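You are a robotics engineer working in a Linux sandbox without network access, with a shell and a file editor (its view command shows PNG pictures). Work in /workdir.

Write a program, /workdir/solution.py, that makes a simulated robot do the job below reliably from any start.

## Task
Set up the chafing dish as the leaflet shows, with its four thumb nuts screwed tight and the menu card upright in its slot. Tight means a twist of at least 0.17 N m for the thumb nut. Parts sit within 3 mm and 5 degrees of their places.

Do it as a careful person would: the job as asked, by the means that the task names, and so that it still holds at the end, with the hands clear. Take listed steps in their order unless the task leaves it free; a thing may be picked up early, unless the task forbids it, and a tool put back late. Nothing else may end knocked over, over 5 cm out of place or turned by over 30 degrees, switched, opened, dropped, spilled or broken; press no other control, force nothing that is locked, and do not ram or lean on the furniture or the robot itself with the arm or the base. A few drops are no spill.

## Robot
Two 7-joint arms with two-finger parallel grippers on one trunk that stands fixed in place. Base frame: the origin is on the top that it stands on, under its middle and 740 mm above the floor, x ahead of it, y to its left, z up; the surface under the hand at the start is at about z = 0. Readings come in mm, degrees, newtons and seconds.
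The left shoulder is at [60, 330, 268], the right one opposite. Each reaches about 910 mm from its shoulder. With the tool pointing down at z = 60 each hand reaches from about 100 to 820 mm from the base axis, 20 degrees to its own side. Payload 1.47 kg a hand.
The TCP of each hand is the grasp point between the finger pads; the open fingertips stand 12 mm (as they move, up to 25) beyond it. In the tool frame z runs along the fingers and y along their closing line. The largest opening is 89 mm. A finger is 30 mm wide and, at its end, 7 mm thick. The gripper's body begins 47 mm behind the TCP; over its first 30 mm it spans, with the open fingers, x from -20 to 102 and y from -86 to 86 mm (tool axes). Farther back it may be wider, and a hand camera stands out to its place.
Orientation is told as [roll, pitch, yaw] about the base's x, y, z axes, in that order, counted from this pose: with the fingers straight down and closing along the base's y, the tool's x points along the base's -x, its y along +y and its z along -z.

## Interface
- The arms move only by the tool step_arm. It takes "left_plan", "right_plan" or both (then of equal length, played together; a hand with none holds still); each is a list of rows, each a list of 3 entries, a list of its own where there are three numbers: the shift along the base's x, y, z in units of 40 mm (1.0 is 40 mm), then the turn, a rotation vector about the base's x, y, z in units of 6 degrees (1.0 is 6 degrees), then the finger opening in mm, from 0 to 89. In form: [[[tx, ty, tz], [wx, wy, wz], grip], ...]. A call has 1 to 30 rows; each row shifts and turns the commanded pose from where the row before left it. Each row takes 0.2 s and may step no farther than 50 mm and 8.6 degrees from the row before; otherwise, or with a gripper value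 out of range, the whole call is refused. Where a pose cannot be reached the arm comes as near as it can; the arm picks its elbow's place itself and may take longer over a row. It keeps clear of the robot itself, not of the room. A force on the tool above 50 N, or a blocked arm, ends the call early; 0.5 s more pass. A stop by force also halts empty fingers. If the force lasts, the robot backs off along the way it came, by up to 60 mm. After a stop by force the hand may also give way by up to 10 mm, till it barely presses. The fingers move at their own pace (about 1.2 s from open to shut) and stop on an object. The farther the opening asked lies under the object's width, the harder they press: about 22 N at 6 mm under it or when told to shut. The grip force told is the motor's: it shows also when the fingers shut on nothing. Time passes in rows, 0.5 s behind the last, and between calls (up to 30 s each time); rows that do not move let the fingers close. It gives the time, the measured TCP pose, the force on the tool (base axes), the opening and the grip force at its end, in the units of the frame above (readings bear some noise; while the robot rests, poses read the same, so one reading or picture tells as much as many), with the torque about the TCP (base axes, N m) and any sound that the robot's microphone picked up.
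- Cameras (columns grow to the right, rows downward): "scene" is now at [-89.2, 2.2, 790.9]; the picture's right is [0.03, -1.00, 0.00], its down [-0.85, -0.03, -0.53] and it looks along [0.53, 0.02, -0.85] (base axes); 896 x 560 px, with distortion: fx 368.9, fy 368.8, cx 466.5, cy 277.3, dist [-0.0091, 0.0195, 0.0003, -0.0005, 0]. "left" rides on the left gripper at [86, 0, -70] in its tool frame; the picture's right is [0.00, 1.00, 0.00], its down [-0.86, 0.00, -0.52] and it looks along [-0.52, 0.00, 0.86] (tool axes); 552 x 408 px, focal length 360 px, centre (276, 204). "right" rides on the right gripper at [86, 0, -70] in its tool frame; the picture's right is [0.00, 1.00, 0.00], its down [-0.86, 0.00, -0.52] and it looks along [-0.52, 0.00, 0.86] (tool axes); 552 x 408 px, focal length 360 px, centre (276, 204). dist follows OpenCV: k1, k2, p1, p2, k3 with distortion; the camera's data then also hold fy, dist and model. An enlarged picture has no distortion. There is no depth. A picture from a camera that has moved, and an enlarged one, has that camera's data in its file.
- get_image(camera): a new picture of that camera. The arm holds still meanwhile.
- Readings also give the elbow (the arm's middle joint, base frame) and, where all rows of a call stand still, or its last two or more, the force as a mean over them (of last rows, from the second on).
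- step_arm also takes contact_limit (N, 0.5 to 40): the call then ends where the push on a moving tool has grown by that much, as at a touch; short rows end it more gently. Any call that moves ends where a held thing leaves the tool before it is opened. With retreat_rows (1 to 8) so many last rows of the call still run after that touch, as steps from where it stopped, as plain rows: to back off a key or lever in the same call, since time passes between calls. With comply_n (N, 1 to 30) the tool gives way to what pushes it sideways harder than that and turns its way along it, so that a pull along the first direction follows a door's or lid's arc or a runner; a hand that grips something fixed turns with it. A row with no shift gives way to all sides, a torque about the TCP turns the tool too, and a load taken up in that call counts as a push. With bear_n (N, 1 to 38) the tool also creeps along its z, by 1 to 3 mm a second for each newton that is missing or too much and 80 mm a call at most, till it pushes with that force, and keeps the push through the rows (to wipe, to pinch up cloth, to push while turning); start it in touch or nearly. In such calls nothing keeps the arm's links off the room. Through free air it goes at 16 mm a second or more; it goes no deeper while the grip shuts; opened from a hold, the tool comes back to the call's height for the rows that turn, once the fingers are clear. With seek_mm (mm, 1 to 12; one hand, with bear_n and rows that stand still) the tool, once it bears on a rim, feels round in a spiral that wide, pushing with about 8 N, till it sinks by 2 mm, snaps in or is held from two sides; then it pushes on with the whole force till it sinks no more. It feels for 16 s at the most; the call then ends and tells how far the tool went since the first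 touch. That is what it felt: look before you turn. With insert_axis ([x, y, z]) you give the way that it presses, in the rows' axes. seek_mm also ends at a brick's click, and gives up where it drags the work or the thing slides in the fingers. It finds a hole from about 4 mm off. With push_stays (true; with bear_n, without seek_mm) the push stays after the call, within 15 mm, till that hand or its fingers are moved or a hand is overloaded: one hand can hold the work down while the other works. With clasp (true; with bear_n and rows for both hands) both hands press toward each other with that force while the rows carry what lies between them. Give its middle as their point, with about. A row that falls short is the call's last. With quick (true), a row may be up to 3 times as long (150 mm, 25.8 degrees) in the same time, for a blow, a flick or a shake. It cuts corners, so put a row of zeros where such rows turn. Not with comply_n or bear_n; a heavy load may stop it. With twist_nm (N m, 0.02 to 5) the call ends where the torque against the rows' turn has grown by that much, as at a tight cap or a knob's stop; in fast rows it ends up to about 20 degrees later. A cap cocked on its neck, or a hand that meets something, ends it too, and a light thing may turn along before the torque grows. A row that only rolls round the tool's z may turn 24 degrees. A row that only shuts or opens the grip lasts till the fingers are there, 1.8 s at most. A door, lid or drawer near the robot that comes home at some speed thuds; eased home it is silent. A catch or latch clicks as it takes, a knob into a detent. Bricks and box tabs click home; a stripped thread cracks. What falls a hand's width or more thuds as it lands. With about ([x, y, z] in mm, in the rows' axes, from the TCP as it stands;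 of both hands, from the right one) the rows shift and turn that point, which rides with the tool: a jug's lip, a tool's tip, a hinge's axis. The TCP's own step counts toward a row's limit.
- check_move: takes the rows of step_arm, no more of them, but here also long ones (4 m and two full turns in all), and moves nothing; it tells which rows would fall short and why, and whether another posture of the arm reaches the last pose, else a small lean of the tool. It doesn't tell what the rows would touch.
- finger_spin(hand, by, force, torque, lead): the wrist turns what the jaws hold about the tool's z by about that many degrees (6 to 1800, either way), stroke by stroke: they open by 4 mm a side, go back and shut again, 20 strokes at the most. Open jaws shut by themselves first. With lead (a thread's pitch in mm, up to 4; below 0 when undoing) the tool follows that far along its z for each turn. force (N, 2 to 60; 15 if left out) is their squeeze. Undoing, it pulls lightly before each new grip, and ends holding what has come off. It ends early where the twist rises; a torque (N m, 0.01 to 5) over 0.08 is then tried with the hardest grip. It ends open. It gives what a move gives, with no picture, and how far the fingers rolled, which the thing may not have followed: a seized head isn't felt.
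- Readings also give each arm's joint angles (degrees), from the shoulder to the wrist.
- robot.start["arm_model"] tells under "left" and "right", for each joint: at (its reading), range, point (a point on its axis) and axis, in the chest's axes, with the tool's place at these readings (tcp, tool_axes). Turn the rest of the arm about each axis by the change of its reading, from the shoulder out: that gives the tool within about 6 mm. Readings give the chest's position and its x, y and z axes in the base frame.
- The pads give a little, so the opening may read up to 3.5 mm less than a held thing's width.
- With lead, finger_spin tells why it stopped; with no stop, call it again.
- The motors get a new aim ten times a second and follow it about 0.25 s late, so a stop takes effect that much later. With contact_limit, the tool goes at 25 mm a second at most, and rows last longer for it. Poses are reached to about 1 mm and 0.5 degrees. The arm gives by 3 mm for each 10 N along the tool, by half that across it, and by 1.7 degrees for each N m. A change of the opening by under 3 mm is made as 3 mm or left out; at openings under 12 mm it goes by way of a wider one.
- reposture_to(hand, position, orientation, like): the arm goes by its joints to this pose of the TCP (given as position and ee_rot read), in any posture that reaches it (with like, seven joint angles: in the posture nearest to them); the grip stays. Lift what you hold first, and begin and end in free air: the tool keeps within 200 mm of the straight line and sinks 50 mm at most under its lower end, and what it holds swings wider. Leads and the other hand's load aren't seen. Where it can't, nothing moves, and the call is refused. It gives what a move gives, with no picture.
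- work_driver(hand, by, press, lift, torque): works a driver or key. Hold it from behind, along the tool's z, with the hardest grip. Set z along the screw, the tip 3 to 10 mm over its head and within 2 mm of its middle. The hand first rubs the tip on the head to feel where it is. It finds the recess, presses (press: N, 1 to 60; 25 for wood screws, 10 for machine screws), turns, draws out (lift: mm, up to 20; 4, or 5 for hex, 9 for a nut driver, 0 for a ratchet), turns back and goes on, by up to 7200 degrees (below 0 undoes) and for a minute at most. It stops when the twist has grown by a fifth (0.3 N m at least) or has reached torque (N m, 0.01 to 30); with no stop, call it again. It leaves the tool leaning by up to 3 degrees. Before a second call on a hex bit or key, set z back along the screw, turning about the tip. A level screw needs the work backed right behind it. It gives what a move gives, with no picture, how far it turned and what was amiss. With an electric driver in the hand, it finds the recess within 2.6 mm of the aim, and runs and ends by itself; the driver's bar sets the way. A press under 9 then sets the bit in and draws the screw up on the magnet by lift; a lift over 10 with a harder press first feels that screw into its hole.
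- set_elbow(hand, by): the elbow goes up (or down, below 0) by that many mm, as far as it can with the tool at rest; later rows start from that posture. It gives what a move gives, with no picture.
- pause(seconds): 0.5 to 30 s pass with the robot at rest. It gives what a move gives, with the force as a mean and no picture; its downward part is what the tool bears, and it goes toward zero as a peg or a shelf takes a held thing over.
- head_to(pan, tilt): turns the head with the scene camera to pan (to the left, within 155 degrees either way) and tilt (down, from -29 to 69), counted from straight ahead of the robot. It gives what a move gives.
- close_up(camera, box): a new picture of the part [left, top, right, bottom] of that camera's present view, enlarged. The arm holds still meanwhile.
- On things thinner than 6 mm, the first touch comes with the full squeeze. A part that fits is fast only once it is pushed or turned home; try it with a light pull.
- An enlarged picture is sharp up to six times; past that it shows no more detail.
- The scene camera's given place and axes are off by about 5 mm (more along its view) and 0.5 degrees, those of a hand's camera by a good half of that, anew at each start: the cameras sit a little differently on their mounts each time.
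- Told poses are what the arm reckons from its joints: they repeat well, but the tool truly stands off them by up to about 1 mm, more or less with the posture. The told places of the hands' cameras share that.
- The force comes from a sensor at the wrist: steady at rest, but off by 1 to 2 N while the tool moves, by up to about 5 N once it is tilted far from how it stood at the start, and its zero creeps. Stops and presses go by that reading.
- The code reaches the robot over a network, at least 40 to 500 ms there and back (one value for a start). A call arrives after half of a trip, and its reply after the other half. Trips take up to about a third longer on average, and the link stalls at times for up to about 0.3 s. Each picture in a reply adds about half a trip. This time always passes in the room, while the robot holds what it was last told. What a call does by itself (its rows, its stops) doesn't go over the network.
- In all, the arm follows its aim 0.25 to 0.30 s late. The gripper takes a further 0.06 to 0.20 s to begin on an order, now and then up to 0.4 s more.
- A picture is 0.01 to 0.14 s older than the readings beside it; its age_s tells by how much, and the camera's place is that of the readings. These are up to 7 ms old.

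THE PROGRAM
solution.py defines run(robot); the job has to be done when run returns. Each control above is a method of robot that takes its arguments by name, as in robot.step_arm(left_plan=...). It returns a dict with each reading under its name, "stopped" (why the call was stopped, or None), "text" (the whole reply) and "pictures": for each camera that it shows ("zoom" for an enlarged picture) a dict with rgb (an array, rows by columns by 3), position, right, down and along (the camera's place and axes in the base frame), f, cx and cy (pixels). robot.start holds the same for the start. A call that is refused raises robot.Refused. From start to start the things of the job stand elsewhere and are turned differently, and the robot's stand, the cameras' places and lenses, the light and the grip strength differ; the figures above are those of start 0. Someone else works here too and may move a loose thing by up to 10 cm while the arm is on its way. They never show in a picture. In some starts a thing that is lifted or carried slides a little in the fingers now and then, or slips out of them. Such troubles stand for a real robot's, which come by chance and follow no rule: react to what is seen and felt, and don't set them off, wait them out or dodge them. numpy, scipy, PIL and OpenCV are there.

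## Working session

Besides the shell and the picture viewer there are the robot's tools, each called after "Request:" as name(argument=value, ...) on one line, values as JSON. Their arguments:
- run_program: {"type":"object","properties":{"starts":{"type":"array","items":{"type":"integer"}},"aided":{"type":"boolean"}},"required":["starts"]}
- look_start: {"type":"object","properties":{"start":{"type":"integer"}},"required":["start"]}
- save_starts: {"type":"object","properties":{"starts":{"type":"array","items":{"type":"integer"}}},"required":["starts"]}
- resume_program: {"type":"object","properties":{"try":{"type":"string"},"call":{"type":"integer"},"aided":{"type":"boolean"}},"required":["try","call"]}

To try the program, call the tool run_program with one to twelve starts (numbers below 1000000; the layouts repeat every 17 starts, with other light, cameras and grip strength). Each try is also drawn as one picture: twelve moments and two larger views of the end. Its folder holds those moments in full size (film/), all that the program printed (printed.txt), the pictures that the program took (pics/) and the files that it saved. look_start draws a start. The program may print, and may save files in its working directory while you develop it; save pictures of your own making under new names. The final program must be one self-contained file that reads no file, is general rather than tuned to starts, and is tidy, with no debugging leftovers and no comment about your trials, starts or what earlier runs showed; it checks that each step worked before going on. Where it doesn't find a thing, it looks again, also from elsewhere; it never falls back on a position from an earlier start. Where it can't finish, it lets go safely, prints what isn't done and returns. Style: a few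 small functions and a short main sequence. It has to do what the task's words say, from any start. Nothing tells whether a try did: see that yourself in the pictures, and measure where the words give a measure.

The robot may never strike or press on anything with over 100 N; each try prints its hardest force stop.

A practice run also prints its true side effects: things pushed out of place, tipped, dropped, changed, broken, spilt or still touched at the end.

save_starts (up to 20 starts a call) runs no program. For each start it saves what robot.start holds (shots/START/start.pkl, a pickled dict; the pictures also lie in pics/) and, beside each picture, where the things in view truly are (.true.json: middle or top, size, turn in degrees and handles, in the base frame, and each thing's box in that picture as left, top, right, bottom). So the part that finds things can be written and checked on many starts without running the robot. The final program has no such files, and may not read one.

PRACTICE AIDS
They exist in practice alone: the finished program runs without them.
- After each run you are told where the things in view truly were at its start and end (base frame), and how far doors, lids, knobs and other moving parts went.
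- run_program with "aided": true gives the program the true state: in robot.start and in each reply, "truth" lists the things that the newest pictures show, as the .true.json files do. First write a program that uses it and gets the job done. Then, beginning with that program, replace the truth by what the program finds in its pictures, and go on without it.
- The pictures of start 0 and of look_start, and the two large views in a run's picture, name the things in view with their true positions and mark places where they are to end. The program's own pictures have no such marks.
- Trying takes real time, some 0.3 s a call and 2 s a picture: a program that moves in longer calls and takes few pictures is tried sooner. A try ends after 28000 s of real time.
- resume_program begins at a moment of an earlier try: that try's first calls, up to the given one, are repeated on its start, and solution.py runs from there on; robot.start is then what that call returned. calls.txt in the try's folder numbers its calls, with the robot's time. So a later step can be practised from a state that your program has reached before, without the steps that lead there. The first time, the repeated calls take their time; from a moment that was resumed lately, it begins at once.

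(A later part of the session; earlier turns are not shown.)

```bash
cd /workdir && cat src/g_handling*
```

```text
# ---------------------------------------------------------------- taking and setting down

RISE = 100
UNWOUND = -35                                       # from this angle, the right wrist can turn on by half a turn
PRESS = {"insert_axis": [0, 0, -1]}
ASIDE = ((0, 0), (0, 0), (1.2, 0.5), (-1.2, -0.5), (-0.5, 1.2), (0.5, -1.2))


@dataclass
class Seat:
    """Where a part belongs on its base, and how deep it goes in."""
    kind: Kind
    base: Part
    local: np.ndarray
    depth: float
    slack: float                                    # a touch higher than this over the seat is on its rim

    @property
    def pose(self):
        return self.base.pose @ self.local

    @property
    def rise(self):
        return self.depth + headroom(self.kind)


@dataclass
class Plan:
    cost: float
    arm: Arm
    part: Part
    hold: Hold
    joints: np.ndarray


def headroom(kind):
    """How high over a surface a part is brought before it is lowered."""
    return max(60, kind.droop + 25)


def blindness(T):
    """A cost for tool poses in which the hand's camera looks too far off the plumb line to see what is under it."""
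    return max(0, 130 - lean(T @ CAMERA)) * 0.6


def effort(arm, part, goal, start, end):
    """A cost for turning the joints and the part on its way to `goal`; a nut needs room for the wrist to turn on."""
    cramped = max(0, arm.side * end[6] - UNWOUND) * (part.kind is NUT)
    return abs(end - start).max() / 40 + norm(turn_between(part.pose, goal)) * part.kind.size / 1000 + cramped / 4


def plan_move(cell, parts, goal, rise, holds=None, turning=True):
    """The easiest way to take one of these parts that also serves to set it down at `goal`; None if there is none."""
    kind, best, known = parts[0].kind, None, {}
    rooms = {(arm, held): arm.room(but=parts * held) for arm in cell.arms for held in (False, True)}

    def access(arm, T, gap, height, held):
        key = arm, gap, (T.round(2) + 0.0).tobytes()
        if key not in known:
            known[key] = arm.access(T, gap, height, rooms[arm, held])
        return known[key]

    for hold, arm, part in product(sorted(holds or kind.holds, key=attrgetter("cost")), cell.arms, parts):
        if best and hold.cost >= best.cost:
            break
        take = access(arm, part.pose @ hold.grasp, hold.width + hold.berth, RISE, False)
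        for end in [goal @ pose(yaw=yaw) for yaw in turns_of(kind) if take and (turning or not yaw)]:
            put = access(arm, end @ hold.grasp, hold.width + 9, rise, True)
            if put:
                cost = hold.cost + take.cost + put.cost + effort(arm, part, end, take.joints, put.joints)
                cost += sum(blindness(T @ hold.grasp) for T in (part.pose, end))
                if not best or cost < best.cost:
                    best = Plan(cost, arm, part, hold, take.joints)
    return best


def glide(arm, T, **options):
    stopped = arm.slide(T, **options)
    if stopped:
        raise Trouble(f"the {arm.name} hand was stopped: {stopped}")


def settle(arm, goal, size, slack, limit=8):
    """Takes what the fingers hold to about `slack` from pose `goal`; small steps are halved, as they overshoot."""
    glide(arm, goal @ inv(arm.carried), contact_limit=limit)
    for enough in np.linspace(slack, max(slack, 0.9), 10):
        held = arm.tool @ arm.carried
        miss, turn, middle = (goal - held)[:2, 3], turn_between(held, goal), pose(*held[:3, 3])
        turn *= abs(turn) > 110 * enough / max(size, 80)
        if norm(miss) < enough and not turn.any():
            break
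        glide(arm, middle @ from_twist(0.55 * np.r_[miss, 0, turn]) @ inv(middle) @ arm.tool)


def finger_axes(arm):
    """Upright axes at the pads, with y along the closing line."""
    line = arm.tool[:3, 1]
    ahead = np.cross(line, [0, 0, 1]) / norm(line[:2])
    return from_axes(ahead, line, np.cross(ahead, line), apply(arm.tool, [0, 0, 12]))


def aligned(cell, picture):
    """The picture, with its camera's place corrected so that it shows the stand where that is known to be."""
    stand = cell.group(cell.tray)
    fit(stand, [picture], FIXED, None, cell.solids(but=stand), 3, [3, 3, 4, 0.2, 0.2, 0.2])
    return picture


def head_views(cell, part):
    """The head's picture of a part at the stand; none of a nut, which it shows too coarsely."""
    return [] if part.kind is NUT else [aligned(cell, cell.look(part.corners))]


def check_load(arm, more=()):
    """Sees whether the part still lies in the fingers as it did, and if not, how it lies now."""
    cell, part, axes = arm.cell, arm.load, finger_axes(arm)
    pictures = [arm.look(part.corners)] + head_views(cell, part) + [aligned(cell, picture) for picture in more]
    solids, small = cell.solids(but=[part]), part.kind.size < 100
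    best = fit([part], pictures, np.full(6, 0.1), solids=solids, reach=2)
    best.quality += 0.1 * small
    slips = (product((0, 10, 20, 30, 40), [0], (0, -12, 12)) if small
             else product([0], (0, -6, 6, -12, 12, -18, 18, -24, 24), (0, -7, 7, -16, 16)))
    slips = [axes @ pose(0, 0, -sunk, 0, pitch, roll) @ inv(axes) for sunk, roll, pitch in slips]
    for starts, enough in ((slips[:1], 1), (slips[1:], 0.72)):
        best = best_fit(best, [part], starts, enough, pictures, [1.5, 0.3, 5, 3, 6, 2], axes, solids, 8)
    if not is_sure(part.kind, best, 0.9):
        raise Trouble(f"it can't be seen how the {part.kind.name} lies in the fingers")
    part.pose = best.move @ part.pose
    arm.carried = inv(arm.tool) @ part.pose


def is_gone(cell, parts):
    """Whether the head has a view of where these parts should be, and doesn't see them there."""
    seen = fit(parts, [cell.look(parts[0].corners)], NEAR, None, cell.solids(but=parts), 3)
    return seen.count > 40 and not is_sure(parts[0].kind, seen, 0.75)


def follow(cell, part, picture, reach):
    """Refits the part, and moves what is on it along; tells whether the picture shows it."""
    found = refit(cell, [part], [picture], reach=reach)
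    if found:
        move_all([other for other in cell.parts if other.base is part], found.move)
    return found is not None


def approach(plan):
    """Brings the open fingers down round the part, following it by eye; for the card, which may lean, its rack."""
    cell, arm, part, hold, large = plan.arm.cell, plan.arm, plan.part, plan.hold, plan.part.kind.size > 200
    guide = part.base if part.kind is CARD and part.base else part
    tips = apply(part.pose @ hold.grasp, oblong(30, 0, fingertip(hold.width)))
    height = min(part.corners[:, 2].max() - tips[:, 2].min() + 10, RISE - 20)
    if large and not follow(cell, part, overlook(arm, part), 12):
        raise missing(part)
    arm.travel(plan.joints)
    arm.stay(gap=max(hold.width + 30, 70))
    for reach in (3, 3, 3) if large else (12, 5, 5, 5):
        if not follow(cell, guide, arm.look(guide.corners), reach) and (not large or is_gone(cell, [part])):
            break
        target = backed(part.pose @ hold.grasp, height)
        if distance(arm.tool, target) < 3:
            return glide(arm, part.pose @ hold.grasp, contact_limit=6)
        glide(arm, target, gap=hold.width + hold.berth, contact_limit=10 if lean(part.pose) > 1 else None)
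    raise missing(guide)


def lift(arm):
    """Lifts the load straight up till it is free of what is round it."""
    (middle, half), room = arm.load.kind.box, arm.room()
    if arm.load.kind is LEG and 5 < lean(arm.load.pose) < 40:
        glide(arm, shifted(arm.tool, *20 * arm.load.pose[:3, 2]), pace=8, contact_limit=15)
    points = points_in([(arm.load.pose @ pose(*middle), half)])
    height = next((z for z in range(35, 150, 15) if room.clearance(points + [0, 0, z]) > 12), 150)
    glide(arm, shifted(arm.tool, z=height + arm.load.kind.droop), pace=12, contact_limit=30)


def is_upended(cell, nut, picture, quality):
    """Whether a nut that fits a close picture this well lies the other way up than was thought."""
    return quality < max(0.65, fit([Part(NUT, nut.pose @ NUT.twins[0])], [picture], solids=cell.solids([nut])).quality)


def grip(plan):
    """Shuts the fingers on the part, which they centre between them."""
    arm, part = plan.arm, plan.part
    arm.stay(gap=0)
    arm.width, arm.carried = plan.hold.width, inv(arm.tool) @ part.pose
    arm.carried[1, 3] -= (arm.carried @ plan.hold.grasp)[1, 3]
    part.pose = arm.tool @ arm.carried


def pick(plan):
    cell, arm, part = plan.arm.cell, plan.arm, plan.part
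    plan.hold.cost += 12
    approach(plan)
    if part.kind is PAN:                            # its handle is low: the pads need all of it
        arm.stay(gap=10)
        arm.slide(arm.tool @ pose(z=5), pace=1.5, contact_limit=3)
    grip(plan)
    picture, spread = arm.look(part.corners), [2, 2, 0.01, 0.5, 0.05, 2] if lean(part.pose) < 1 else [2, 2, 1, 3, 1, 3]
    seen = refit(cell, [part], [picture], spread, finger_axes(arm), 4)
    doubtful = part.kind is NUT and arm.width > 22 and (not seen or is_upended(cell, part, picture, seen.quality))
    if doubtful or abs(arm.read("finger_gap") - arm.width) > 2.5:
        raise missing(part)
    plan.hold.cost -= 12
    arm.load, arm.carried, part.base = part, inv(arm.tool) @ part.pose, None
    lift(arm)


def on_edge(arm, T):
    """A posture that holds the load over pose T nearly on its edge, where it has less leverage; None if there is none."""
    room, grip = arm.room(), pose(*(T @ inv(arm.carried))[:3, 3])
    axis = np.cross(T[:3, 3] - grip[:3, 3], [0, 0, 1])
    inward = -arm.side * np.sign(axis @ grip[:3, 3])
    for angle in (65, 50, 35):
        turn = grip @ from_twist(np.r_[0, 0, 0, angle * axis / norm(axis)]) @ inv(grip)
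        way = arm.access(shifted(turn @ T @ inv(arm.carried), z=60), arm.width, 0, room)
        if way:
            return np.clip(way.joints + np.r_[np.zeros(6), 55 * inward], *LIMITS)
    return None


def way_over(arm, goal, rise):
    """The handiest of the load's like turns for coming down to `goal`, and the posture for it; None if there is none."""
    room, ways = arm.room(), []
    for turn in turns_of(arm.load.kind):
        end = goal @ pose(yaw=turn)
        way = arm.access(end @ inv(arm.carried), arm.width + 5, rise, room, -1.2)
        if way:
            ways.append((way.cost + effort(arm, arm.load, end, arm.joints, way.joints), turn, way.joints))
    return min(ways, key=itemgetter(0))[1:] if ways else None


def carry(arm, goal, rise):
    """Takes the load to `rise` over `goal`, the long frame on its edge; tells by which turn it will sit there."""
    way = way_over(arm, goal, rise)
    if not way:
        raise Trouble(f"the {arm.load.kind.name} can't be set down as it is held")
    turn, joints = way
    if arm.load.kind is FRAME and norm((arm.load.pose - goal)[:2, 3]) > 100:
        for via in [on_edge(arm, levelled(T, goal[2, 3] + rise)) for T in (arm.load.pose, goal @ pose(yaw=turn))]:
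            if via is not None and arm.route(via) is not None:
                arm.travel(via)
    arm.travel(joints)
    return turn


def sight(arm, picture, level):
    """Corrects the place of the stand by how the picture shows its parts up to about this level."""
    cell, stand = arm.cell, arm.cell.group(arm.cell.tray)
    low = [part for part in stand if part.pose[2, 3] < level + 50]
    if arm.load:
        picture.fingers += [(frame, half + 2) for frame, half in arm.load.solids]
    found = refit(cell, low, [picture], STILL, reach=2.5) or refit(cell, low, [picture], NEAR)
    if found:
        move_all([part for part in stand if part not in low], found.move)
    elif is_gone(cell, stand):
        raise missing(cell.tray)
    cell.tray.lost = False


def hover(arm, seat, aside):
    """Brings the load, by eye, to just over its seat; the other hand looks at the frame's far end."""
    turn = carry(arm, seat.pose, seat.rise)
    for height, slack in ((18, 2), (5, 0.4)):
        if seat.kind.droop and arm.read("finger_gap") > arm.width + 3.5:
            set_down(arm, [])
            raise Trouble(f"the {seat.kind.name} has prised the fingers apart and needs a new grip")
        far_end = 2 * arm.load.middle - finger_axes(arm)[:3, 3]
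        more = hand_views(arm.cell, far_end, 240) if seat.kind is FRAME and slack < 1 else ()
        sight(arm, arm.look(), seat.pose[2, 3])
        check_load(arm, more)
        settle(arm, shifted(seat.pose @ pose(yaw=turn), *aside, seat.depth + height), seat.kind.size, slack)


def lower(arm, level, limit=6):
    """Lowers the load till it touches; tells how far over `level` it then is."""
    arm.slide(shifted(arm.tool, z=level - 6 - arm.load.pose[2, 3]), pace=3, contact_limit=limit)
    return arm.load.pose[2, 3] - level


def insert(arm, seat):
    """Lowers the load into its seat, feeling for the way in if it lands on the rim."""
    level = seat.pose[2, 3]
    if lower(arm, level) > seat.slack and lower(arm, level) > seat.slack:
        arm.stay(10, bear_n=8, seek_mm=3, **PRESS)
        arm.slide(shifted(arm.tool, z=3))
        if lower(arm, level) > seat.slack:
            raise Trouble(f"the {seat.kind.name} doesn't go in")


def withdraw(arm):
    """Opens the fingers and draws them back."""
    arm.load = None
    arm.stay(gap=max(arm.opening, arm.read("finger_gap") + 9))
    glide(arm, backed(arm.tool, 25), pace=8)
    glide(arm, shifted(arm.tool, z=RISE - 25), gap=max(arm.opening, 50))


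def still_holds(arm):
    """After a mishap: lets the fingers shut, and tells whether the load is still between them."""
    part, arm.load = arm.load, None
    arm.stay(6)
    if arm.read("finger_gap") > 2:
        arm.load, arm.width = part, min(arm.width, float(arm.read("finger_gap")))
    else:
        part.pose, part.lost = levelled(part.pose), True
    return arm.load is not None


def deliver(arm, seat, enter=insert):
    """Brings the load into its seat, trying afresh if it slides or lands on the rim."""
    cell = arm.cell
    for aside in ASIDE:
        if not way_over(arm, seat.pose, seat.rise):
            break
        try:
            hover(arm, seat, aside)
            return enter(arm, seat)
        except Trouble as trouble:
            if not (arm.load and still_holds(arm)):
                raise
            print(f"Trying again: {trouble}")
        glide(arm, shifted(arm.tool, z=max(10, seat.pose[2, 3] + seat.rise - arm.load.pose[2, 3])), pace=8)
        if cell.tray.lost:
            relocate(cell, cell.tray, [arm.look(), cell.look(area_corners(around(cell.tray.middle, 240)))])
    raise Trouble(f"the {seat.kind.name} can't be brought into its seat")


def free_spots(cell, part, turn=EYE):
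    """Poses, nearest first, at which the part has room on the table where something as large has stood."""
    room = Room(FURNITURE[1:] + cell.solids(but=[part]))
    turned = Part(part.kind, turn @ pose(*-part.kind.box[0]))
    for spot in sorted(cell.spots, key=lambda spot: norm(spot.middle - part.middle)):
        placed = turned.moved(shifted(spot.pose, z=-turned.corners[:, 2].min()))
        if spot.kind.size > 0.9 * part.kind.size and room.clearance(points_in(placed.solids)) > 10:
            yield placed.pose


def set_down(arm, goals):
    """Puts the load on the table at the first of the poses that the arm can reach, or else on what is under it."""
    part, goal = arm.load, next((T for T in goals if way_over(arm, T, headroom(arm.load.kind))), None)
    if goal is not None:
        carry(arm, goal, headroom(part.kind))
    lower(arm, -30)
    withdraw(arm)
    part.lost = True


def clear_hands(cell):
    """Frees the hands of what they hold and takes them away from things."""
    for arm in cell.arms:
        if arm.load and still_holds(arm):
            set_down(arm, free_spots(cell, arm.load))
        if arm.room().clearance(*placed_balls(arm.side, arm.joints, hand_balls(arm.opening))) < 20:
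            withdraw(arm)
        arm.park()


def bother(cell, part, seat):
    """The cost of the easiest way to bring the part to its seat."""
    plan = plan_move(cell, [part], seat.pose, seat.rise)
    return plan.cost if plan else 999


def plan_drag(cell, part, goal):
    """The easiest way to slide the part to `goal`; a small one is raked by the tips of the shut fingers."""
    ahead = (goal - part.pose)[:2, 3]
    top = pose(*part.middle[:2] - 4 * ahead / (norm(ahead) + 1), part.corners[:, 2].max())
    holds = part.kind.drags or varied(all_round(2, 0, 30), inv(part.pose) @ top, berth=0)
    return plan_move(cell, [part], goal, RISE, holds, False)


def drag(plan, goal):
    """Slides a part, without lifting it, by as much as it lies off `goal`."""
    arm, part, move = plan.arm, plan.part, goal @ inv(plan.part.pose)
    approach(plan)
    part.lost = True
    goal = move @ part.pose
    grip(plan)
    if arm.width:
        with suppress(Trouble):
            settle(arm, goal, part.kind.size, 0.6, 25)
        part.pose = levelled(arm.tool @ arm.carried, goal[2, 3])
    else:
        arm.stay(5, bear_n=3, **PRESS)
        arm.slide(move @ arm.tool, pace=3, bear_n=3, **PRESS)
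        part.pose = goal
    withdraw(arm)


def on_table(cell, part):
    """Whether the part is about within the ground between the robot and where things first stood."""
    things = cell.spots + [cell.tray] + cell.of(EASEL)
    ground = np.vstack([thing.corners for thing in things] + [oblong(200, 800, 0, 100)])
    ground = cv2.convexHull(ground[:, :2].astype("f"))
    return all(cv2.pointPolygonTest(ground, corner, True) > -48 for corner in part.corners[:, :2].tolist())


def ease(cell, part, shifts, cost):
    """Slides a part by that one of the shifts which lessens cost() most; tells whether any was worth it."""
    start, others, ways = part.pose, cell.solids(but=[part]), []
    worth = cost() - 12
    for x, y in shifts if worth > 25 else ():
        moved = [part.moved(pose(k * x, k * y, 4.5)) for k in (0.5, 1)]
        if all(gap_between(one.solids, others) > 4 and on_table(cell, one) for one in moved):
            part.pose = goal = shifted(start, x, y)
            price, part.pose = cost() + np.hypot(x, y) / 20, start
            if price < worth and (plan := plan_drag(cell, part, goal)):
                ways.append((price + plan.cost / 2, plan, goal))
    if ways:
        _, plan, goal = min(ways, key=itemgetter(0))
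        drag(plan, goal)
        part.lost = not (plan.hold.width and refit(cell, [part], [overlook(plan.arm, part)], reach=12))
    return bool(ways)


def relay(cell, part, seat):
    """Takes a part that lies awkwardly to a pose on the table that is better for it; tells whether there was one."""
    rooms = [(arm, arm.room()) for arm in cell.arms]
    holds = [hold for hold in part.kind.holds
             if any(arm.access(part.pose @ hold.grasp, hold.width + hold.berth, RISE, room) for arm, room in rooms)]
    turns = [EYE] + [pose(yaw=yaw, pitch=90) for yaw in range(0, 360, 45) if part.kind.topples > 90]
    for goal in [T for turn in turns for T in list(free_spots(cell, part, turn))[:3]] if holds else ():
        plan = plan_move(cell, [part], goal, headroom(part.kind), holds)
        if plan and plan_move(cell, [Part(part.kind, goal)], seat.pose, seat.rise):
            pick(plan)
            set_down(plan.arm, [goal])
            return True
    return False
```

```bash
cd /workdir && cat src/h_steps* src/i_job*
```

```text
# ---------------------------------------------------------------- the steps

TIGHT = 0.27
LOOSE_FITS = (PAN, DISH, LID)                       # their seats don't centre them
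SLOT = pose(0, -102, 12)
SHIFTS = [point[:2] for far in (30, 50, 70) for point in circle(far, 0)[::3]]


def loose_parts(cell, kind):
    return [part for part in cell.of(kind) if part.root is not cell.tray]


def draw_nearer(cell, part, seat):
    """Slides a large part to where it is easier to take; for the frame, the pan is slid out of its way first."""
    if part.kind is FRAME and bother(cell, part, seat) > 120:
        for pan in loose_parts(cell, PAN):
            ease(cell, pan, SHIFTS, lambda: 2 * max(0, 80 - gap_between(pan.solids, part.solids)))
    if ease(cell, part, SHIFTS, lambda: bother(cell, part, seat)):
        review(cell)


def rake_out(cell, part):
    """Rakes a small part that has fallen to where the hand has more room; tells whether there is such a place."""
    room, column = Room(FURNITURE[1:] + cell.solids(but=[part])), np.outer([50, 80, 110], [0, 0, 1])
    return part.kind.size < 100 and ease(cell, part, SHIFTS, lambda: 400 - 3 * min(90, room.clearance(part.middle + column)))


def fetch(cell, seat):
    """Takes up a part for the seat, one that has fallen on other things first; tells which arm has it."""
    complete(cell, [seat.kind])
    for part in loose_parts(cell, seat.kind):
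        if part.kind.size > 200 and part.pose[2, 3] < 1:
            draw_nearer(cell, part, seat)
    for _ in range(4):
        loose = loose_parts(cell, seat.kind)
        astray = [part for part in loose if not part.base and (part.pose[2, 3] > 1 or lean(part.pose) > 1)]
        for parts in filter(None, [[part] for part in astray] + [[part for part in loose if part not in astray]]):
            plan = plan_move(cell, parts, seat.pose, seat.rise)
            if plan:
                pick(plan)
                return plan.arm
            if relay(cell, parts[0], seat) or not parts[0].base and rake_out(cell, parts[0]):
                review(cell)
                break
        else:
            break
    for part in loose_parts(cell, seat.kind)[:1]:
        part.lost = True
    raise Trouble(f"no {seat.kind.name} can be brought to its place")


def lies_in(part, seat, slack, tilt=4, high=3):
    """Whether the part lies in the seat: within `slack` sideways, twice as many degrees turned, `tilt` and `high`."""
    miss = inv(nearest_like(part.kind, seat.pose, part.pose)) @ part.pose
    return (norm(miss[:2, 3]) < slack and abs(miss[2, 3]) < high and lean(miss) < tilt
            and abs(heading(miss[:3, 0])) < 2 * slack)


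def note_seated(part, seat):
    """Notes the part as seated; one that fits loosely is taken to be where it was seen."""
    goal = nearest_like(part.kind, seat.pose, part.pose)
    part.pose = levelled(part.pose, goal[2, 3]) if part.kind in LOOSE_FITS else goal
    part.base, part.lost = seat.base, False


def gauge(cell, part, picture):
    """Measures in one picture just how the tray, the frame and a part on them lie to each other."""
    stand = cell.group(cell.tray)
    for body in [[part]] + [[one for one in stand if one.kind in kinds] for kinds in ((FRAME, NUT), (TRAY, CAN))]:
        refit(cell, body, [picture], STILL, reach=2)


def inspect(arm, seat, part):
    """Sees that the part has gone into its seat, and just where it sits."""
    cell, part.pose, part.base = arm.cell, nearest_like(part.kind, seat.pose, part.pose), None
    picture = overlook(arm, part, cell.tray.pose[:3, 1]) if part.kind.size > 100 else arm.look()
    sight(arm, picture, seat.pose[2, 3])
    pictures = [arm.look(part.corners) if part.kind is NUT else picture] + head_views(cell, part)
    found = refit(cell, [part], pictures, [2, 2, 0.5, 0.3, 0.3, 2])
    if not (found and lies_in(part, seat, 6) and (found.quality > 0.6 or part.kind in (CAN, LEG, NUT))):
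        raise missing(part)
    if part.kind in LOOSE_FITS:
        part.pose = levelled(part.pose, seat.pose[2, 3])
        gauge(cell, part, picture)


def centre(cell, seat, part):
    """Slides a part that fits loosely till it is near both the middle of its seat and its place on the tray."""
    x, _, z = (inv(cell.tray.pose) @ seat.pose)[:3, 3]
    seats = seat, replace(seat, base=cell.tray, local=pose(53 * round(x / 53), 0, z))
    while part.nudges < 5 and not all(lies_in(part, one, 1.4 + 0.2 * part.nudges) for one in seats):
        part.nudges += 1
        goal = levelled(sum(nearest_like(part.kind, one.pose, part.pose) for one in seats) / 2, part.pose[2, 3])
        plan = plan_drag(cell, part, goal)
        if plan:
            cell.park(but=plan.arm)
            drag(plan, goal)
            inspect(plan.arm, seat, part)


def put_part(cell, seat):
    part = next((part for part in loose_parts(cell, seat.kind) if lies_in(part, seat, 6, 2.5)), None)
    if not part:
        arm = fetch(cell, seat)
        part = arm.load
        deliver(arm, seat)
        part.lost = True
        withdraw(arm)
        inspect(arm, seat, part)
    if part.kind in LOOSE_FITS:
        centre(cell, seat, part)
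    note_seated(part, seat)


def spin_tight(arm, seat):
    """Spins the nut between the fingers down its stud till it is tight, unwinding the wrist for each go."""
    upright, unwound = seat.pose @ from_above(0, 0, 5, 0, 24.5)[4].grasp, min(UNWOUND, arm.side * arm.joints[6])
    for _ in range(6):
        back, level = arm.side * arm.joints[6] - unwound, max(arm.tool[2, 3], upright[2, 3])
        for _ in range(2 if back > 15 else 0):
            glide(arm, pose(*seat.pose[:2, 3], level, heading(-arm.tool[:3, 0]) + back / 2) @ DOWN)
        reply = arm.order("finger_spin", hand=arm.name, by=1080, force=15, torque=TIGHT, lead=1)
        arm.opening = float(arm.read("finger_gap"))
        if "torque asked" in (reply["stopped"] or ""):
            return
    raise Trouble("the thumb nut doesn't get tight")


def put_nut(cell, seat):
    start = Seat(NUT, seat.base, seat.local @ pose(z=6), 3, 2.2)
    nut, arm = next((nut for nut in loose_parts(cell, NUT) if lies_in(nut, start, 8, 10, 8)), None), None
    if not nut:
        arm = fetch(cell, start)
        nut = arm.load
        deliver(arm, start)
        arm.load, nut.lost = None, True
        if lean(arm.tool @ DOWN) > 3:
            withdraw(arm)
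            arm.park()
            arm = None
    if not arm:
        nut.pose = levelled(start.pose, np.clip(nut.pose[2, 3], seat.pose[2, 3], start.pose[2, 3]))
        plan = plan_move(cell, [nut], nut.pose, RISE, [hold for hold in NUT.holds if lean(hold.grasp @ DOWN) < 1], False)
        if not plan:
            raise Trouble("the thumb nut can't be reached from straight above")
        approach(plan)
        arm = plan.arm
    spin_tight(arm, seat)
    withdraw(arm)
    inspect(arm, seat, nut)
    note_seated(nut, seat)


def beside_slot(cell, y, z, gap):
    """Brings a hand to the slot's side of the stand, the fingers' narrow sides at y and their tips at z on the tray."""
    ways = []
    for arm, tilt in product(cell.arms, (0, 8, -8)):
        local = pose(0, y, z, 90, tilt) @ DOWN @ pose(x=15.5, z=-fingertip(gap))
        way = arm.access(cell.tray.pose @ local, gap, 60, arm.room())
        if way:
            ways.append((way.cost + abs(tilt) + 10 * arm.parked, arm, local, way.joints))
    if not ways:
        raise Trouble("the slot's side of the stand can't be reached")
    _, arm, local, joints = min(ways, key=itemgetter(0))
    cell.park(but=arm)
    arm.travel(joints)
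    arm.stay(gap=gap)
    sight(arm, arm.look(), 0)
    glide(arm, cell.tray.pose @ local, contact_limit=4)
    return arm


def along_tray(arm, x=0, y=0, z=0):
    return shifted(arm.tool, *arm.cell.tray.pose[:3, :3] @ [x, y, z])


def leaning_seat(cell):
    """The cost and the seat of wedging the card in its slot, leaning out for the hand to clear the frame."""
    ways = []
    for angle in (15, 17, 19):
        sunk = (4.8 - 4 * np.cos(np.radians(angle))) / np.sin(np.radians(angle))
        local = SLOT @ pose(y=-2.4, z=12, roll=angle) @ pose(y=2, z=-sunk)
        seat = Seat(CARD, cell.tray, shifted(local, y=0.7), sunk, 1)
        ways.append((bother(cell, cell.of(CARD)[0], seat) + angle, seat))
    return min(ways, key=itemgetter(0))


def set_tray(cell):
    """Draws the empty tray nearer by its rings if its slot would be hard to reach with the frame on."""
    def cost():
        cell.parts.append(Part(FRAME, cell.tray.pose @ pose(z=112)))
        price = leaning_seat(cell)[0]
        cell.parts.pop()
        return price

    if cost() > 70:
        ease(cell, cell.tray, [38 * cell.tray.pose[:2, 1]], cost)


def wedge(arm, seat):
    """Lowers the leaning card into the slot's mouth."""
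    if lower(arm, seat.pose[2, 3], 3) > seat.slack:
        arm.slide(along_tray(arm, y=-2), pace=0.5, bear_n=3, **PRESS)


def stand_up(arm):
    """Pushes the leaning card upright and then down; tells whether it has gone to the slot's bottom."""
    arm.slide(along_tray(arm, y=21), pace=1.5, contact_limit=3)
    for y, z in ((-5, 0), (0, 25), (18, 0)):
        glide(arm, along_tray(arm, 0, y, z))
    arm.slide(along_tray(arm, z=-22), pace=2, contact_limit=4)
    return arm.tool[2, 3] - fingertip(arm.opening) < 70


def jog(arm):
    """Nudges the card, which stands between the open fingers, off either end of its slot."""
    ends = [along_tray(arm, x) for x in (-11.5, 11.5, 0)]
    for T in ends:
        arm.slide(T, pace=1.5, contact_limit=2)


def put_card(cell, seat):
    """Leans the card into the slot's mouth, as the frame leaves the hand no room over it, then pushes it upright."""
    card = cell.of(CARD)[0]
    if not lies_in(card, seat, 15, 30, 15):
        leaning = leaning_seat(cell)[1]
        arm = fetch(cell, leaning)
        deliver(arm, leaning, wedge)
        card.lost = True
        withdraw(arm)
    if not lies_in(card, seat, 3, 4, 2):
        arm = beside_slot(cell, -126, 60, 20)
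        card.pose, card.lost = seat.pose, True
        if not stand_up(arm):
            withdraw(arm)
            arm = beside_slot(cell, -99, 31, 89)
            jog(arm)
        withdraw(arm)
        inspect(arm, seat, card)
    note_seated(card, seat)


# ---------------------------------------------------------------- the job

def steps(cell):
    """The seats of each of the leaflet's steps, in its order."""
    tray, frame, pan = cell.tray, cell.of(FRAME)[0], cell.of(PAN)[0]
    yield [Seat(CAN, tray, pose(x, 0, 12), 12, 6) for x in (-55, 55)]
    yield [Seat(LEG, tray, pose(x, y, 12), 22, 5) for x, y in SOCKETS]
    yield [Seat(FRAME, tray, pose(z=112), 21, 7)]
    yield [Seat(NUT, frame, pose(x, y, 12), 9, 7.5) for x, y in SOCKETS]
    yield [Seat(PAN, frame, pose(z=-31), 43, 12)]
    yield [Seat(DISH, pan, pose(x, 0, 4), 66, 11) for x in (-53, 53)]
    yield [Seat(LID, pan, inv(pan.pose) @ dish.pose @ pose(z=56.5), 8, 3.5) for dish in cell.of(DISH)]
    yield [Seat(CARD, tray, SLOT, 12, 2)]


def open_seats(cell):
    """The seats that are not yet filled, in the leaflet's order and the farthest first."""
    for seats in steps(cell):
        for seat in sorted(seats, key=lambda seat: -norm(seat.pose[:2, 3])):
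            if not any(part.base is seat.base and distance(part.pose, seat.pose) < 10 for part in cell.of(seat.kind)):
                yield seat


def persist(cell, step, *arguments):
    """Does a step, starting afresh after each mishap; tells whether it got done."""
    for _ in range(7):
        try:
            clear_hands(cell)
            review(cell)
            step(cell, *arguments)
            return True
        except Trouble as trouble:
            print(f"Trying again: {trouble}")
    return False


def fill(cell, seat):
    if not persist(cell, {NUT: put_nut, CARD: put_card}.get(seat.kind, put_part), seat):
        raise Trouble(f"the {seat.kind.name} doesn't get into its place")


def run(robot):
    cell = Cell(robot)
    try:
        get_ready(cell)
        persist(cell, set_tray)
        while seat := next(open_seats(cell), None):
            fill(cell, seat)
    except Trouble as trouble:
        print(f"Giving up: {trouble}")
        left = [seat.kind for seat in open_seats(cell)] if cell.spots else [CAN, LEG, FRAME, NUT, PAN, DISH, LID, CARD]
        print("Not in place:", ", ".join(kind.name for kind in left))
    with suppress(Trouble):
        clear_hands(cell)
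```

```bash
cd /workdir && cat src/f_finding*
```

```text
# ---------------------------------------------------------------- finding things

WORK_AREA = (30, 1050, -600, 680)
SURE = {CAN: 0.5, NUT: 0.35, RACK: 0.5, LEG: 0.45, CARD: 0.45, EASEL: 0.72, TIPPED_EASEL: 0.87}


def missing(part):
    """Notes that the part has to be looked for, and gives the trouble to raise."""
    part.lost = True
    return Trouble(f"the {part.kind.name} is not where it should be")


def is_sure(kind, found, share=1.0):
    return found.quality > max(0.35, share * SURE.get(kind, 0.6)) and found.count >= 12


def around(point, reach):
    return point[0] - reach, point[0] + reach, point[1] - reach, point[1] + reach


def within(area, point):
    return area[0] < point[0] < area[1] and area[2] < point[1] < area[3]


def area_corners(area, z=0):
    return np.array(list(product(area[:2], area[2:], [z])), float)


def covers(part, point):
    corners, local = apply(inv(part.pose), part.corners), apply(inv(part.pose), point)
    return ((corners.min(0) < local) & (local < corners.max(0)))[:2].all()


def levelled(T, z=0):
    return pose(*T[:2, 3], z, heading(T[:3, 0]))


def move_all(parts, move):
    for part in parts:
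        part.pose = move @ part.pose


def detect(cell, group, picture, area, count=1, but=()):
    """Poses on the table, clear of known things, at which the picture shows such a group of parts; the surest first."""
    kind, solids, found = group[0].kind, cell.solids(but), []
    known = [part for part in cell.parts if part not in but]
    printed = [part.corners for part in known if part.kind in EASELS]
    fits = [(fit([part.moved(T) for part in group], [picture], ROUGH, solids=solids, reach=10), T)
            for T in search(group, picture, area, 6 * count + 10, printed)]
    for result, T in sorted(fits, key=lambda pair: -pair[0].quality):
        new = group[0].moved(levelled(result.move @ T))
        shown = is_sure(kind, result) and result.count > kind.size / 6 and picture.tint(new) > kind.tint
        if shown and not any(covers(part, new.pose[:3, 3]) or covers(new, part.pose[:3, 3]) for part in known + found):
            found.append(new)
    return [part.pose for part in found]


def refit(cell, parts, pictures, spread=ON_TABLE, axes=None, reach=6):
    """Fits the parts as one body, and takes their new poses if the pictures bear them out."""
    solids = cell.solids(but=parts)
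    best = fit(parts, pictures, spread, axes, solids, 2.5)
    best = best_fit(best, parts, [EYE], 0.75, pictures, spread, axes, solids, reach)
    ring = [pose(*point) for point in circle(reach / 2.5, 0)[::6] if reach > 6]
    best = best_fit(best, parts, ring, 0.75, pictures, spread, axes, solids, 4)
    if not is_sure(parts[0].kind, best, 0.75):
        return None
    move_all(parts, best.move)
    return best


def lacking(cell, kinds=KIT):
    """Those of the kinds of which not all parts are known."""
    return [kind for kind in kinds if len(cell.of(kind)) < KIT.get(kind, 0)]


def survey(cell, picture, look, area):
    """Adds the parts of the kit that are not yet known; a nut only once a closer look bears it out."""
    for kind in lacking(cell):
        contents = IN_RACK * (kind is RACK)
        for T in detect(cell, [Part(kind, EYE)] + contents, picture, area, KIT[kind]):
            new = Part(kind, T)
            if kind in lacking(cell) and (kind is not NUT or refit(cell, [new], [look(new.corners)], reach=4)):
                cell.parts += [new] + [Part(part.kind, T @ part.pose, new) for part in contents]


def overview(cell):
    cell.park()
    return cell.look(area_corners((120, 950, -520, 560)))


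def complete(cell, kinds):
    """Sees that all parts of these kinds are known, looking from the head and then, if need be, from the hands."""
    if lacking(cell, kinds):
        survey(cell, overview(cell), cell.look, WORK_AREA)
    for arm in cell.arms:
        for y, x in product((100, 300, 500), (300, 500, 700)):
            point = np.array([x, -arm.side * y, 0])
            if lacking(cell, kinds) and (joints := arm.viewpoint(point, 450)) is not None:
                arm.travel(joints)
                survey(cell, arm.look(), arm.look, around(point, 200))
        arm.park()
    for kind in lacking(cell, kinds):
        raise Trouble(f"a {kind.name} can't be found")


def hand_views(cell, point, span):
    """Pictures of the point from up to three sides, by the cameras of the free hands."""
    pictures, sides = [], [0, 120, 240]
    free = [arm for arm in cell.arms if not arm.load]
    for arm in sorted(free, key=lambda arm: norm(arm.tool[:2, 3] - point[:2])):
        for first in sides * (len(pictures) < 2):
            joints = arm.viewpoint(point, span, range(first, first + 90, 30))
            if joints is not None:
                arm.travel(joints)
                pictures.append(arm.look())
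        arm.park()
    return pictures


def overlook(arm, part, facing=(0, 0, 0)):
    """A picture of the whole part from above, if possible facing this way, or else from where the hand is."""
    joints = arm.viewpoint(part.middle, 190 + part.kind.size / 2, facing=facing)
    if joints is not None:
        arm.travel(joints)
    return arm.look()


def relocate(cell, root, pictures):
    """Looks for a part, and all that is on it, that may have been moved along the table; tells whether it was found."""
    group = cell.group(root)
    upright = [part.moved(inv(root.pose)) for part in group]
    looks = FRAME if any(part.kind is FRAME for part in group) else root.kind
    for picture in pictures:
        for T in detect(cell, upright, picture, around(root.pose[:3, 3], 130), but=group):
            move_all(group, nearest_like(looks, T, root.pose) @ inv(root.pose))
            root.lost = False
            return True
    return False


def could_lie(cell, part, known):
    """Whether the part would rest on something at its pose, and not be inside one of the known things."""
    room = Room(FURNITURE[:1] + cell.solids(but=[known]))
    return (room.clearance(np.array([frame[:3, 3] for frame, _ in part.solids] + [part.middle])) > 0
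            and room.clearance(points_in(part.solids)) < 8
            and all(norm(other.middle - part.middle) > 10 for other in cell.of(part.kind) if other is not known))


def make_out(cell, part, point):
    """How a part that the head sees near the point lies, and how surely; None if it is not there."""
    kind, solids, found = part.kind, cell.solids(but=[part]), []
    head = cell.look(point + oblong(1.6 * kind.span + 60, 1.6 * kind.span + 60, 0))
    pictures = hand_views(cell, point, 210 + 0.6 * kind.span)
    for T in search_anyhow(kind, [head] + pictures, point) if pictures else ():
        result = fit([Part(kind, T)], pictures, ANY_WAY, solids=solids, reach=4 + kind.span / 40)
        seen = Part(kind, result.move @ T)
        if is_sure(kind, result, 0.95) and could_lie(cell, seen, part) and pictures[0].tint(seen) > kind.tint:
            found.append((result.quality + 0.08 * (lean(seen.pose) < 6), seen.pose))
    return max(found, key=itemgetter(0), default=None)


def changed_places(cell, part, picture):
    """The points, nearest to the part's last place first, at which the head sees something new of about its size."""
    changed = differences(cell.before, picture) & (picture.channels[YELLOW] > part.kind.tint)
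    patches = cv2.morphologyEx(changed.astype("u1"), cv2.MORPH_CLOSE, np.ones((13, 13)))
    points, eye = [], picture.pose[:3, 3]
    for left, top, width, height, area in cv2.connectedComponentsWithStats(patches)[2][1:]:
        line = picture.sightline(np.array([left + width / 2, top + height / 2]), np.arange(10, 180, 5))
        shown = ~blocked(line, eye, picture.fingers + cell.solids(but=[part]))
        large = area > 30 and np.hypot(width, height) > 0.25 * part.kind.span * picture.scale(line[0])
        if large and shown.any() and within(WORK_AREA, line[shown][0]):
            points.append(line[shown][0])
    return sorted(points, key=lambda point: norm(point[:2] - part.middle[:2]))


def at_rest(kind, T):
    """A seen pose made exact: level if it stands on the table, with its x down if it is slim and has toppled."""
    if lean(T) < 4 and abs(T[2, 3]) < 4:
        return levelled(T)
    if lean(T) > 30 and kind.topples > 90:
        toppled = pose(*T[:3, 3], heading(T[:3, 2]), lean(T))
        return nearest_like(kind, T, toppled) if kind.period and lean(T) < 70 else toppled
    return T


def find(cell, part, picture):
    """Finds a part that has fallen or been moved, with the help of the head's picture; tells whether it was found."""
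    found = []
    if part.kind.holds:
        flat = detect(cell, [Part(part.kind, EYE)], picture, WORK_AREA, but=[part]) if part.kind.size > 100 else []
        points = [Part(part.kind, T).middle for T in flat[:1]] + changed_places(cell, part, picture)[:4]
        for point in points + [part.middle] if part.lost and not part.base else [part.middle] + points:
            found += filter(None, [make_out(cell, part, point)])
            if any(quality > 0.6 for quality, _ in found):
                break
    if found:
        carried = [other for other in cell.parts if other is part or other.base is part]
        move_all(carried, at_rest(part.kind, max(found, key=itemgetter(0))[1]) @ inv(part.pose))
        part.base, part.lost = None, False
        return True
    point = np.r_[part.pose[:2, 3], 0]
    return not part.base and (relocate(cell, part, [cell.look(area_corners(around(point, 130 + part.kind.size / 3)))])
                              or relocate(cell, part, hand_views(cell, point, 380)))


def looks_moved(cell, part, picture, changed):
    """Whether the picture has changed where the part was in plain view, and a closer look doesn't show it there."""
    pixels = picture.edges([part], cell.solids(but=[part]))[1]
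    plain = len(pixels) > (0.7 * len(picture.edges([part])[1]) if part.base else 12)
    pixels = pixels[picture.inside(pixels)].astype(int)
    if not plain or len(pixels) < 12 or changed[pixels[:, 1], pixels[:, 0]].mean() < 0.25:
        return False
    if part.base:
        return not is_sure(part.kind, fit([part], [cell.look(part.corners)], NEAR, solids=cell.solids(but=[part])), 0.75)
    return not refit(cell, cell.group(part), [cell.look(part.corners)], reach=12)


def review(cell):
    """Sees from the head whether things still are where they were, and finds those that aren't."""
    picture, mishap = overview(cell), any(part.lost for part in cell.parts)
    changed = differences(cell.before, picture)
    for part in sorted(cell.parts, key=lambda part: (bool(part.kind.holds), not part.lost, bool(part.base), -part.kind.size)):
        if part.lost or (mishap or part.root is not cell.tray) and looks_moved(cell, part, picture, changed):
            if not find(cell, part, picture) and part.lost:
                if part.kind is not NUT:
                    raise Trouble(f"the {part.kind.name} can't be found")
                cell.parts.remove(part)
    cell.before = picture


def calibrate(arm):
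    """Finds how the hand's camera truly sits, from views of the tray from all sides; tells whether that went well."""
    cell, tray, pictures = arm.cell, arm.cell.tray, []
    cell.park(but=arm)
    for first, x, span in ((0, 0, 330), (90, 90, 200), (180, 0, 330), (270, -90, 200)):
        joints = arm.viewpoint(apply(tray.pose, [x, -11, 12]), span, range(first, first + 90, 30))
        if joints is not None:
            arm.travel(joints)
            pictures.append(arm.look())
            if not refit(cell, [tray], pictures[-1:], ROUGH, reach=15):
                return False
            tray.pose = levelled(tray.pose)
    found = fit([tray], pictures, [5, 5, 0.1, 0.02, 0.02, 2], None, cell.solids([tray]), 8, [3, 3, 3, 0.4, 0.4, 0.4])
    if found.quality > 0.65:
        arm.mount, tray.pose = found.mount, levelled(found.move @ tray.pose)
    return arm.mount is not EYE


def calibrate_head(cell):
    """Finds how the head's camera truly sits, from the tray as the hands have seen it; tells whether that went well."""
    picture, tray = overview(cell), cell.tray
    for T in detect(cell, [Part(TRAY, EYE)], picture, around(tray.middle, 80), but=cell.parts)[:1]:
        seen, true = apply(inv(picture.pose), [T[:3, 3], tray.pose[:3, 3]])
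        picture.pose = picture.pose @ from_twist(np.r_[0, 0, 0, np.degrees(np.cross(seen, true) / (seen @ true))])
        found = fit([tray], [picture], FIXED, reach=6, mount_spread=[5, 5, 7, 0.5, 0.5, 0.5])
        if found.quality > 0.6:
            cell.mount, cell.before = found.mount, picture
    return cell.mount is not EYE


def note_easel(cell, picture):
    """Notes the leaflet's easel, if it is on the table, as a thing to keep clear of."""
    cell.parts += [Part(kind, T) for kind in EASELS for T in detect(cell, [Part(kind, EYE)], picture, WORK_AREA)][:1]


def get_ready(cell):
    """Finds all the parts and calibrates the cameras on the tray."""
    for arm in cell.arms:
        arm.slide(shifted(arm.tool, z=430 - arm.tool[2, 3]), pace=35)
    cell.call("head_to", pan=0, tilt=52)
    cell.head = cell.call("get_image", camera="scene")["pictures"]["scene"]
    note_easel(cell, overview(cell))
    complete(cell, [TRAY])
    for _ in range(4):
        if all(arm.mount is not EYE or calibrate(arm) for arm in cell.arms) and calibrate_head(cell):
            break
        find(cell, cell.tray, overview(cell))
    else:
        raise Trouble("the cameras can't be calibrated on the burner tray")
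    cell.parts = cell.of(TRAY)
    note_easel(cell, cell.before)
    complete(cell, [kind for kind in KIT if kind is not NUT])
    cell.spots = [part.moved(EYE) for part in cell.parts if part.kind.holds and not part.base]
```

```bash
cd /workdir && cat mc2.py && sed -n 1,60p mc.py && cat sub.py ev.sh ll.sh
```

```text
"""Monte Carlo of fetch() on fallen small parts, with ideal moves"""
import warnings; warnings.simplefilter('ignore')
from mc import *
dev.log=lambda *a:None
def one(a,V=0):
    cell,part,seats=case(*a); did=[]; t=time.process_time(); where=apply(inv(cell.tray.pose),part.middle).round().astype(int).tolist(),round(lean(part.pose))
    def drag(plan,goal): did.append('rake'); V and print('rake',apply(inv(cell.tray.pose),goal[:3,3]).round(),dev.fmt(goal@plan.hold.grasp@DOWN)); part.pose=goal; part.pose=shifted(goal,z=-part.corners[:,2].min()+12*covers(cell.tray,part.middle)+2*(lean(goal)>170)+.4)
    def set_down(arm,goals): did.append('relay'); part.pose=goals[0]
    P.drag=drag; P.set_down=set_down; P.pick=P.review=P.complete=lambda *a:None
    try: P.fetch(cell,Seat(NUT,seats[0].base,seats[0].local@pose(z=6),3,2) if part.kind is NUT else seats[0]); ok=True
    except Trouble: ok=False
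    return ok,' '.join(did),where,round(time.process_time()-t)
if __name__=='__main__':
    from multiprocessing import Pool
    from collections import Counter
    for name in sys.argv[2:]:
        R=Pool(2).map(one,[(n,name) for n in range(int(sys.argv[1]))],1)
        print(name,Counter(r[:2] for r in R).most_common(),'time',max(r[3] for r in R),[(n,*r[2]) for n,r in enumerate(R) if not r[0]],flush=True)
"""Monte Carlo: can a fallen small part be taken?"""
import dev,lay,sys,time
import prog as P
from prog import *
def sample(cell,part,seats,rng):
    kind=part.kind; room=Room(FURNITURE[1:]+cell.solids(but=[part])); a=part.middle[:2]; b=seats[rng.integers(len(seats))].pose[:2,3]
    while True:
        p=a+(b-a)*rng.random()+rng.normal(0,15,2); tilt=90 if kind is LEG else rng.choice([0,90,180],p=[.3,.55,.15]); yaw=rng.uniform(0,360)
        q=Part(kind,pose(*p,0,yaw,tilt)@pose(*-kind.box[0])); q.pose=shifted(q.pose,z=-q.corners[:,2].min()+12*covers(cell.tray,np.r_[p,0])+2*(tilt==180)+.4*(tilt==90))
        free=lambda q:room.clearance(points_in(q.solids)+[0,0,.5])>.2
        if free(q): break
    if tilt==90 and kind is not LEG:
        for _ in range(int(rng.exponential(50))):
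            n=q.moved(pose(*q.pose[:3,1]))
            if not free(n) or covers(cell.tray,n.middle)!=covers(cell.tray,q.middle): break
            q=n
    part.pose,part.base=q.pose,None; return part
def can(cell,part,holds):
    rooms=[(arm,arm.room(but=[part])) for arm in cell.arms]
    return any(arm.access(part.pose@h.grasp,h.width+(part.kind.berth if h.width else 0),RISE,room) for h in holds for arm,room in rooms)
def case(n,name):
    rng=np.random.default_rng(n); cell=lay.load([0,1,3,4,5,6,7,8,9,10,11,12,13,16][n%14]); kind=dev.KINDS[name]
    seats=sorted(lay.build(cell,kind),key=lambda s:-norm(s.pose[:2,3])); k=rng.integers(len(seats)); parts=list(rng.permutation(cell.of(kind)))
    for p,s in zip(parts[1:],seats[:k]): p.pose,p.base=s.pose,s.base
    for p in parts[1+k:]: cell.parts.remove(p); cell.parts.append(Part(Kind('x',1,0,[],kind.solids),p.pose))
    return cell,sample(cell,parts[0],seats[k:k+1],rng),seats[k:]
def one(a):
    cell,part,seats=case(*a); kind=part.kind; r=[can(cell,part,kind.holds)]
    up=inv(part.pose)@pose(*part.middle[:2],part.corners[:,2].min(),heading(part.pose[:3,2]))
    top=np.ptp(part.corners[:,2]); more=lambda hs:[Hold(up@h.grasp,h.width,0) for h in hs]
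    r.append(r[-1] or kind is not LEG and 60<lean(part.pose)<120 and can(cell,part,more(both_ways(0,0,2,90,20 if kind is NUT else 42))))
    b=kind.berth; kind.berth=7; r.append(r[-1] or can(cell,part,kind.holds)); kind.berth=b
    r.append(r[-1] or can(cell,part,more(all_round(top,0,30))))
    r.append(r[-1] or can(cell,part,more([hold_at(pose(0,0,top+pad_reach(t),y,t),0,0) for t in(-60,60,-70,70) for y in range(0,360,15)])))
    return r,apply(inv(cell.tray.pose),part.middle).round().astype(int).tolist(),round(lean(part.pose))
if __name__=='__main__':
    from multiprocessing import Pool
    for name in sys.argv[2:]:
        R=Pool(2).map(one,[(n,name) for n in range(int(sys.argv[1]))])
        print(name,'holds/+ends/+narrow/+rake/+flat rake',np.mean([r[0] for r in R],0),[(n,sum(r[0]),*r[1:]) for n,r in enumerate(R) if not r[0][0]][:24])
def sub(f,a,b):
    f=f if '.' in f else __import__('glob').glob(f'/workdir/src/{f}_*.py')[0]
    s=open(f).read(); assert s.count(a)==1,(f,a,s.count(a)); open(f,'w').write(s.replace(a,b))
def between(f,a,b,new):
    """replace from the start of a up to the start of b"""
    f=f if '.' in f else __import__('glob').glob(f'/workdir/src/{f}_*.py')[0]
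    s=open(f).read(); assert s.count(a)==1,(f,a,s.count(a)); i=s.index(a); j=s.index(b,i+1) if b else len(s); open(f,'w').write(s[:i]+new+s[j:])
# ev.sh GLOB [pattern]: the events of runs
for d in /workdir/runs/$1; do echo "-- $(basename $d)"; awk '/^#/{n=substr($1,2)} /^==/{sub(/^== /,""); print n, $0} /^Traceback/{t=1} t{print}' $d/log.txt | grep -Ev "${X:-SAVED}" | grep -E "${2:-.}" | sed -e 's/Trying again: //' -e 's/  */ /g' -e 's/\.0\b//g' -e 's/, / /g'| cut -c1-${W:-200}; done
# ll.sh RUN FROM TO : compact log of calls FROM..TO
awk -v a=$2 -v b=$3 '/^#/{n=substr($1,2)+0} n>=a&&n<=b' /workdir/runs/$1/log.txt | sed -e 's/ *\(left\|right\) joints allow[^]]*\]//' -e 's/; the commanded pose is now the measured one//' -e 's/stopped in row \([0-9]*\) ([a-z]* hand):/STOP\1/' -e 's/the force on the tool changed by as much as was asked/touch/' -e 's/step_arm //' -e 's/reposture_to hand=/rep /' -e 's/pos=.*lik=//' -e 's/close_up camera=/pic /' -e 's/ box=.*//' -e 's/, / /g' -e 's/ M \[[^]]*\]//' -e 's/\/[0-9]* \[/ [/' -e 's/ [0-9.]*s$//' -e 's/  */ /g' | awk '/^#/{if(l)print l; l=$0; next} /^ t[0-9]/{l=l" ->"$0; next} {if(l)print l; l=""; print}END{if(l)print l}' | cut -c1-${W:-260}
```

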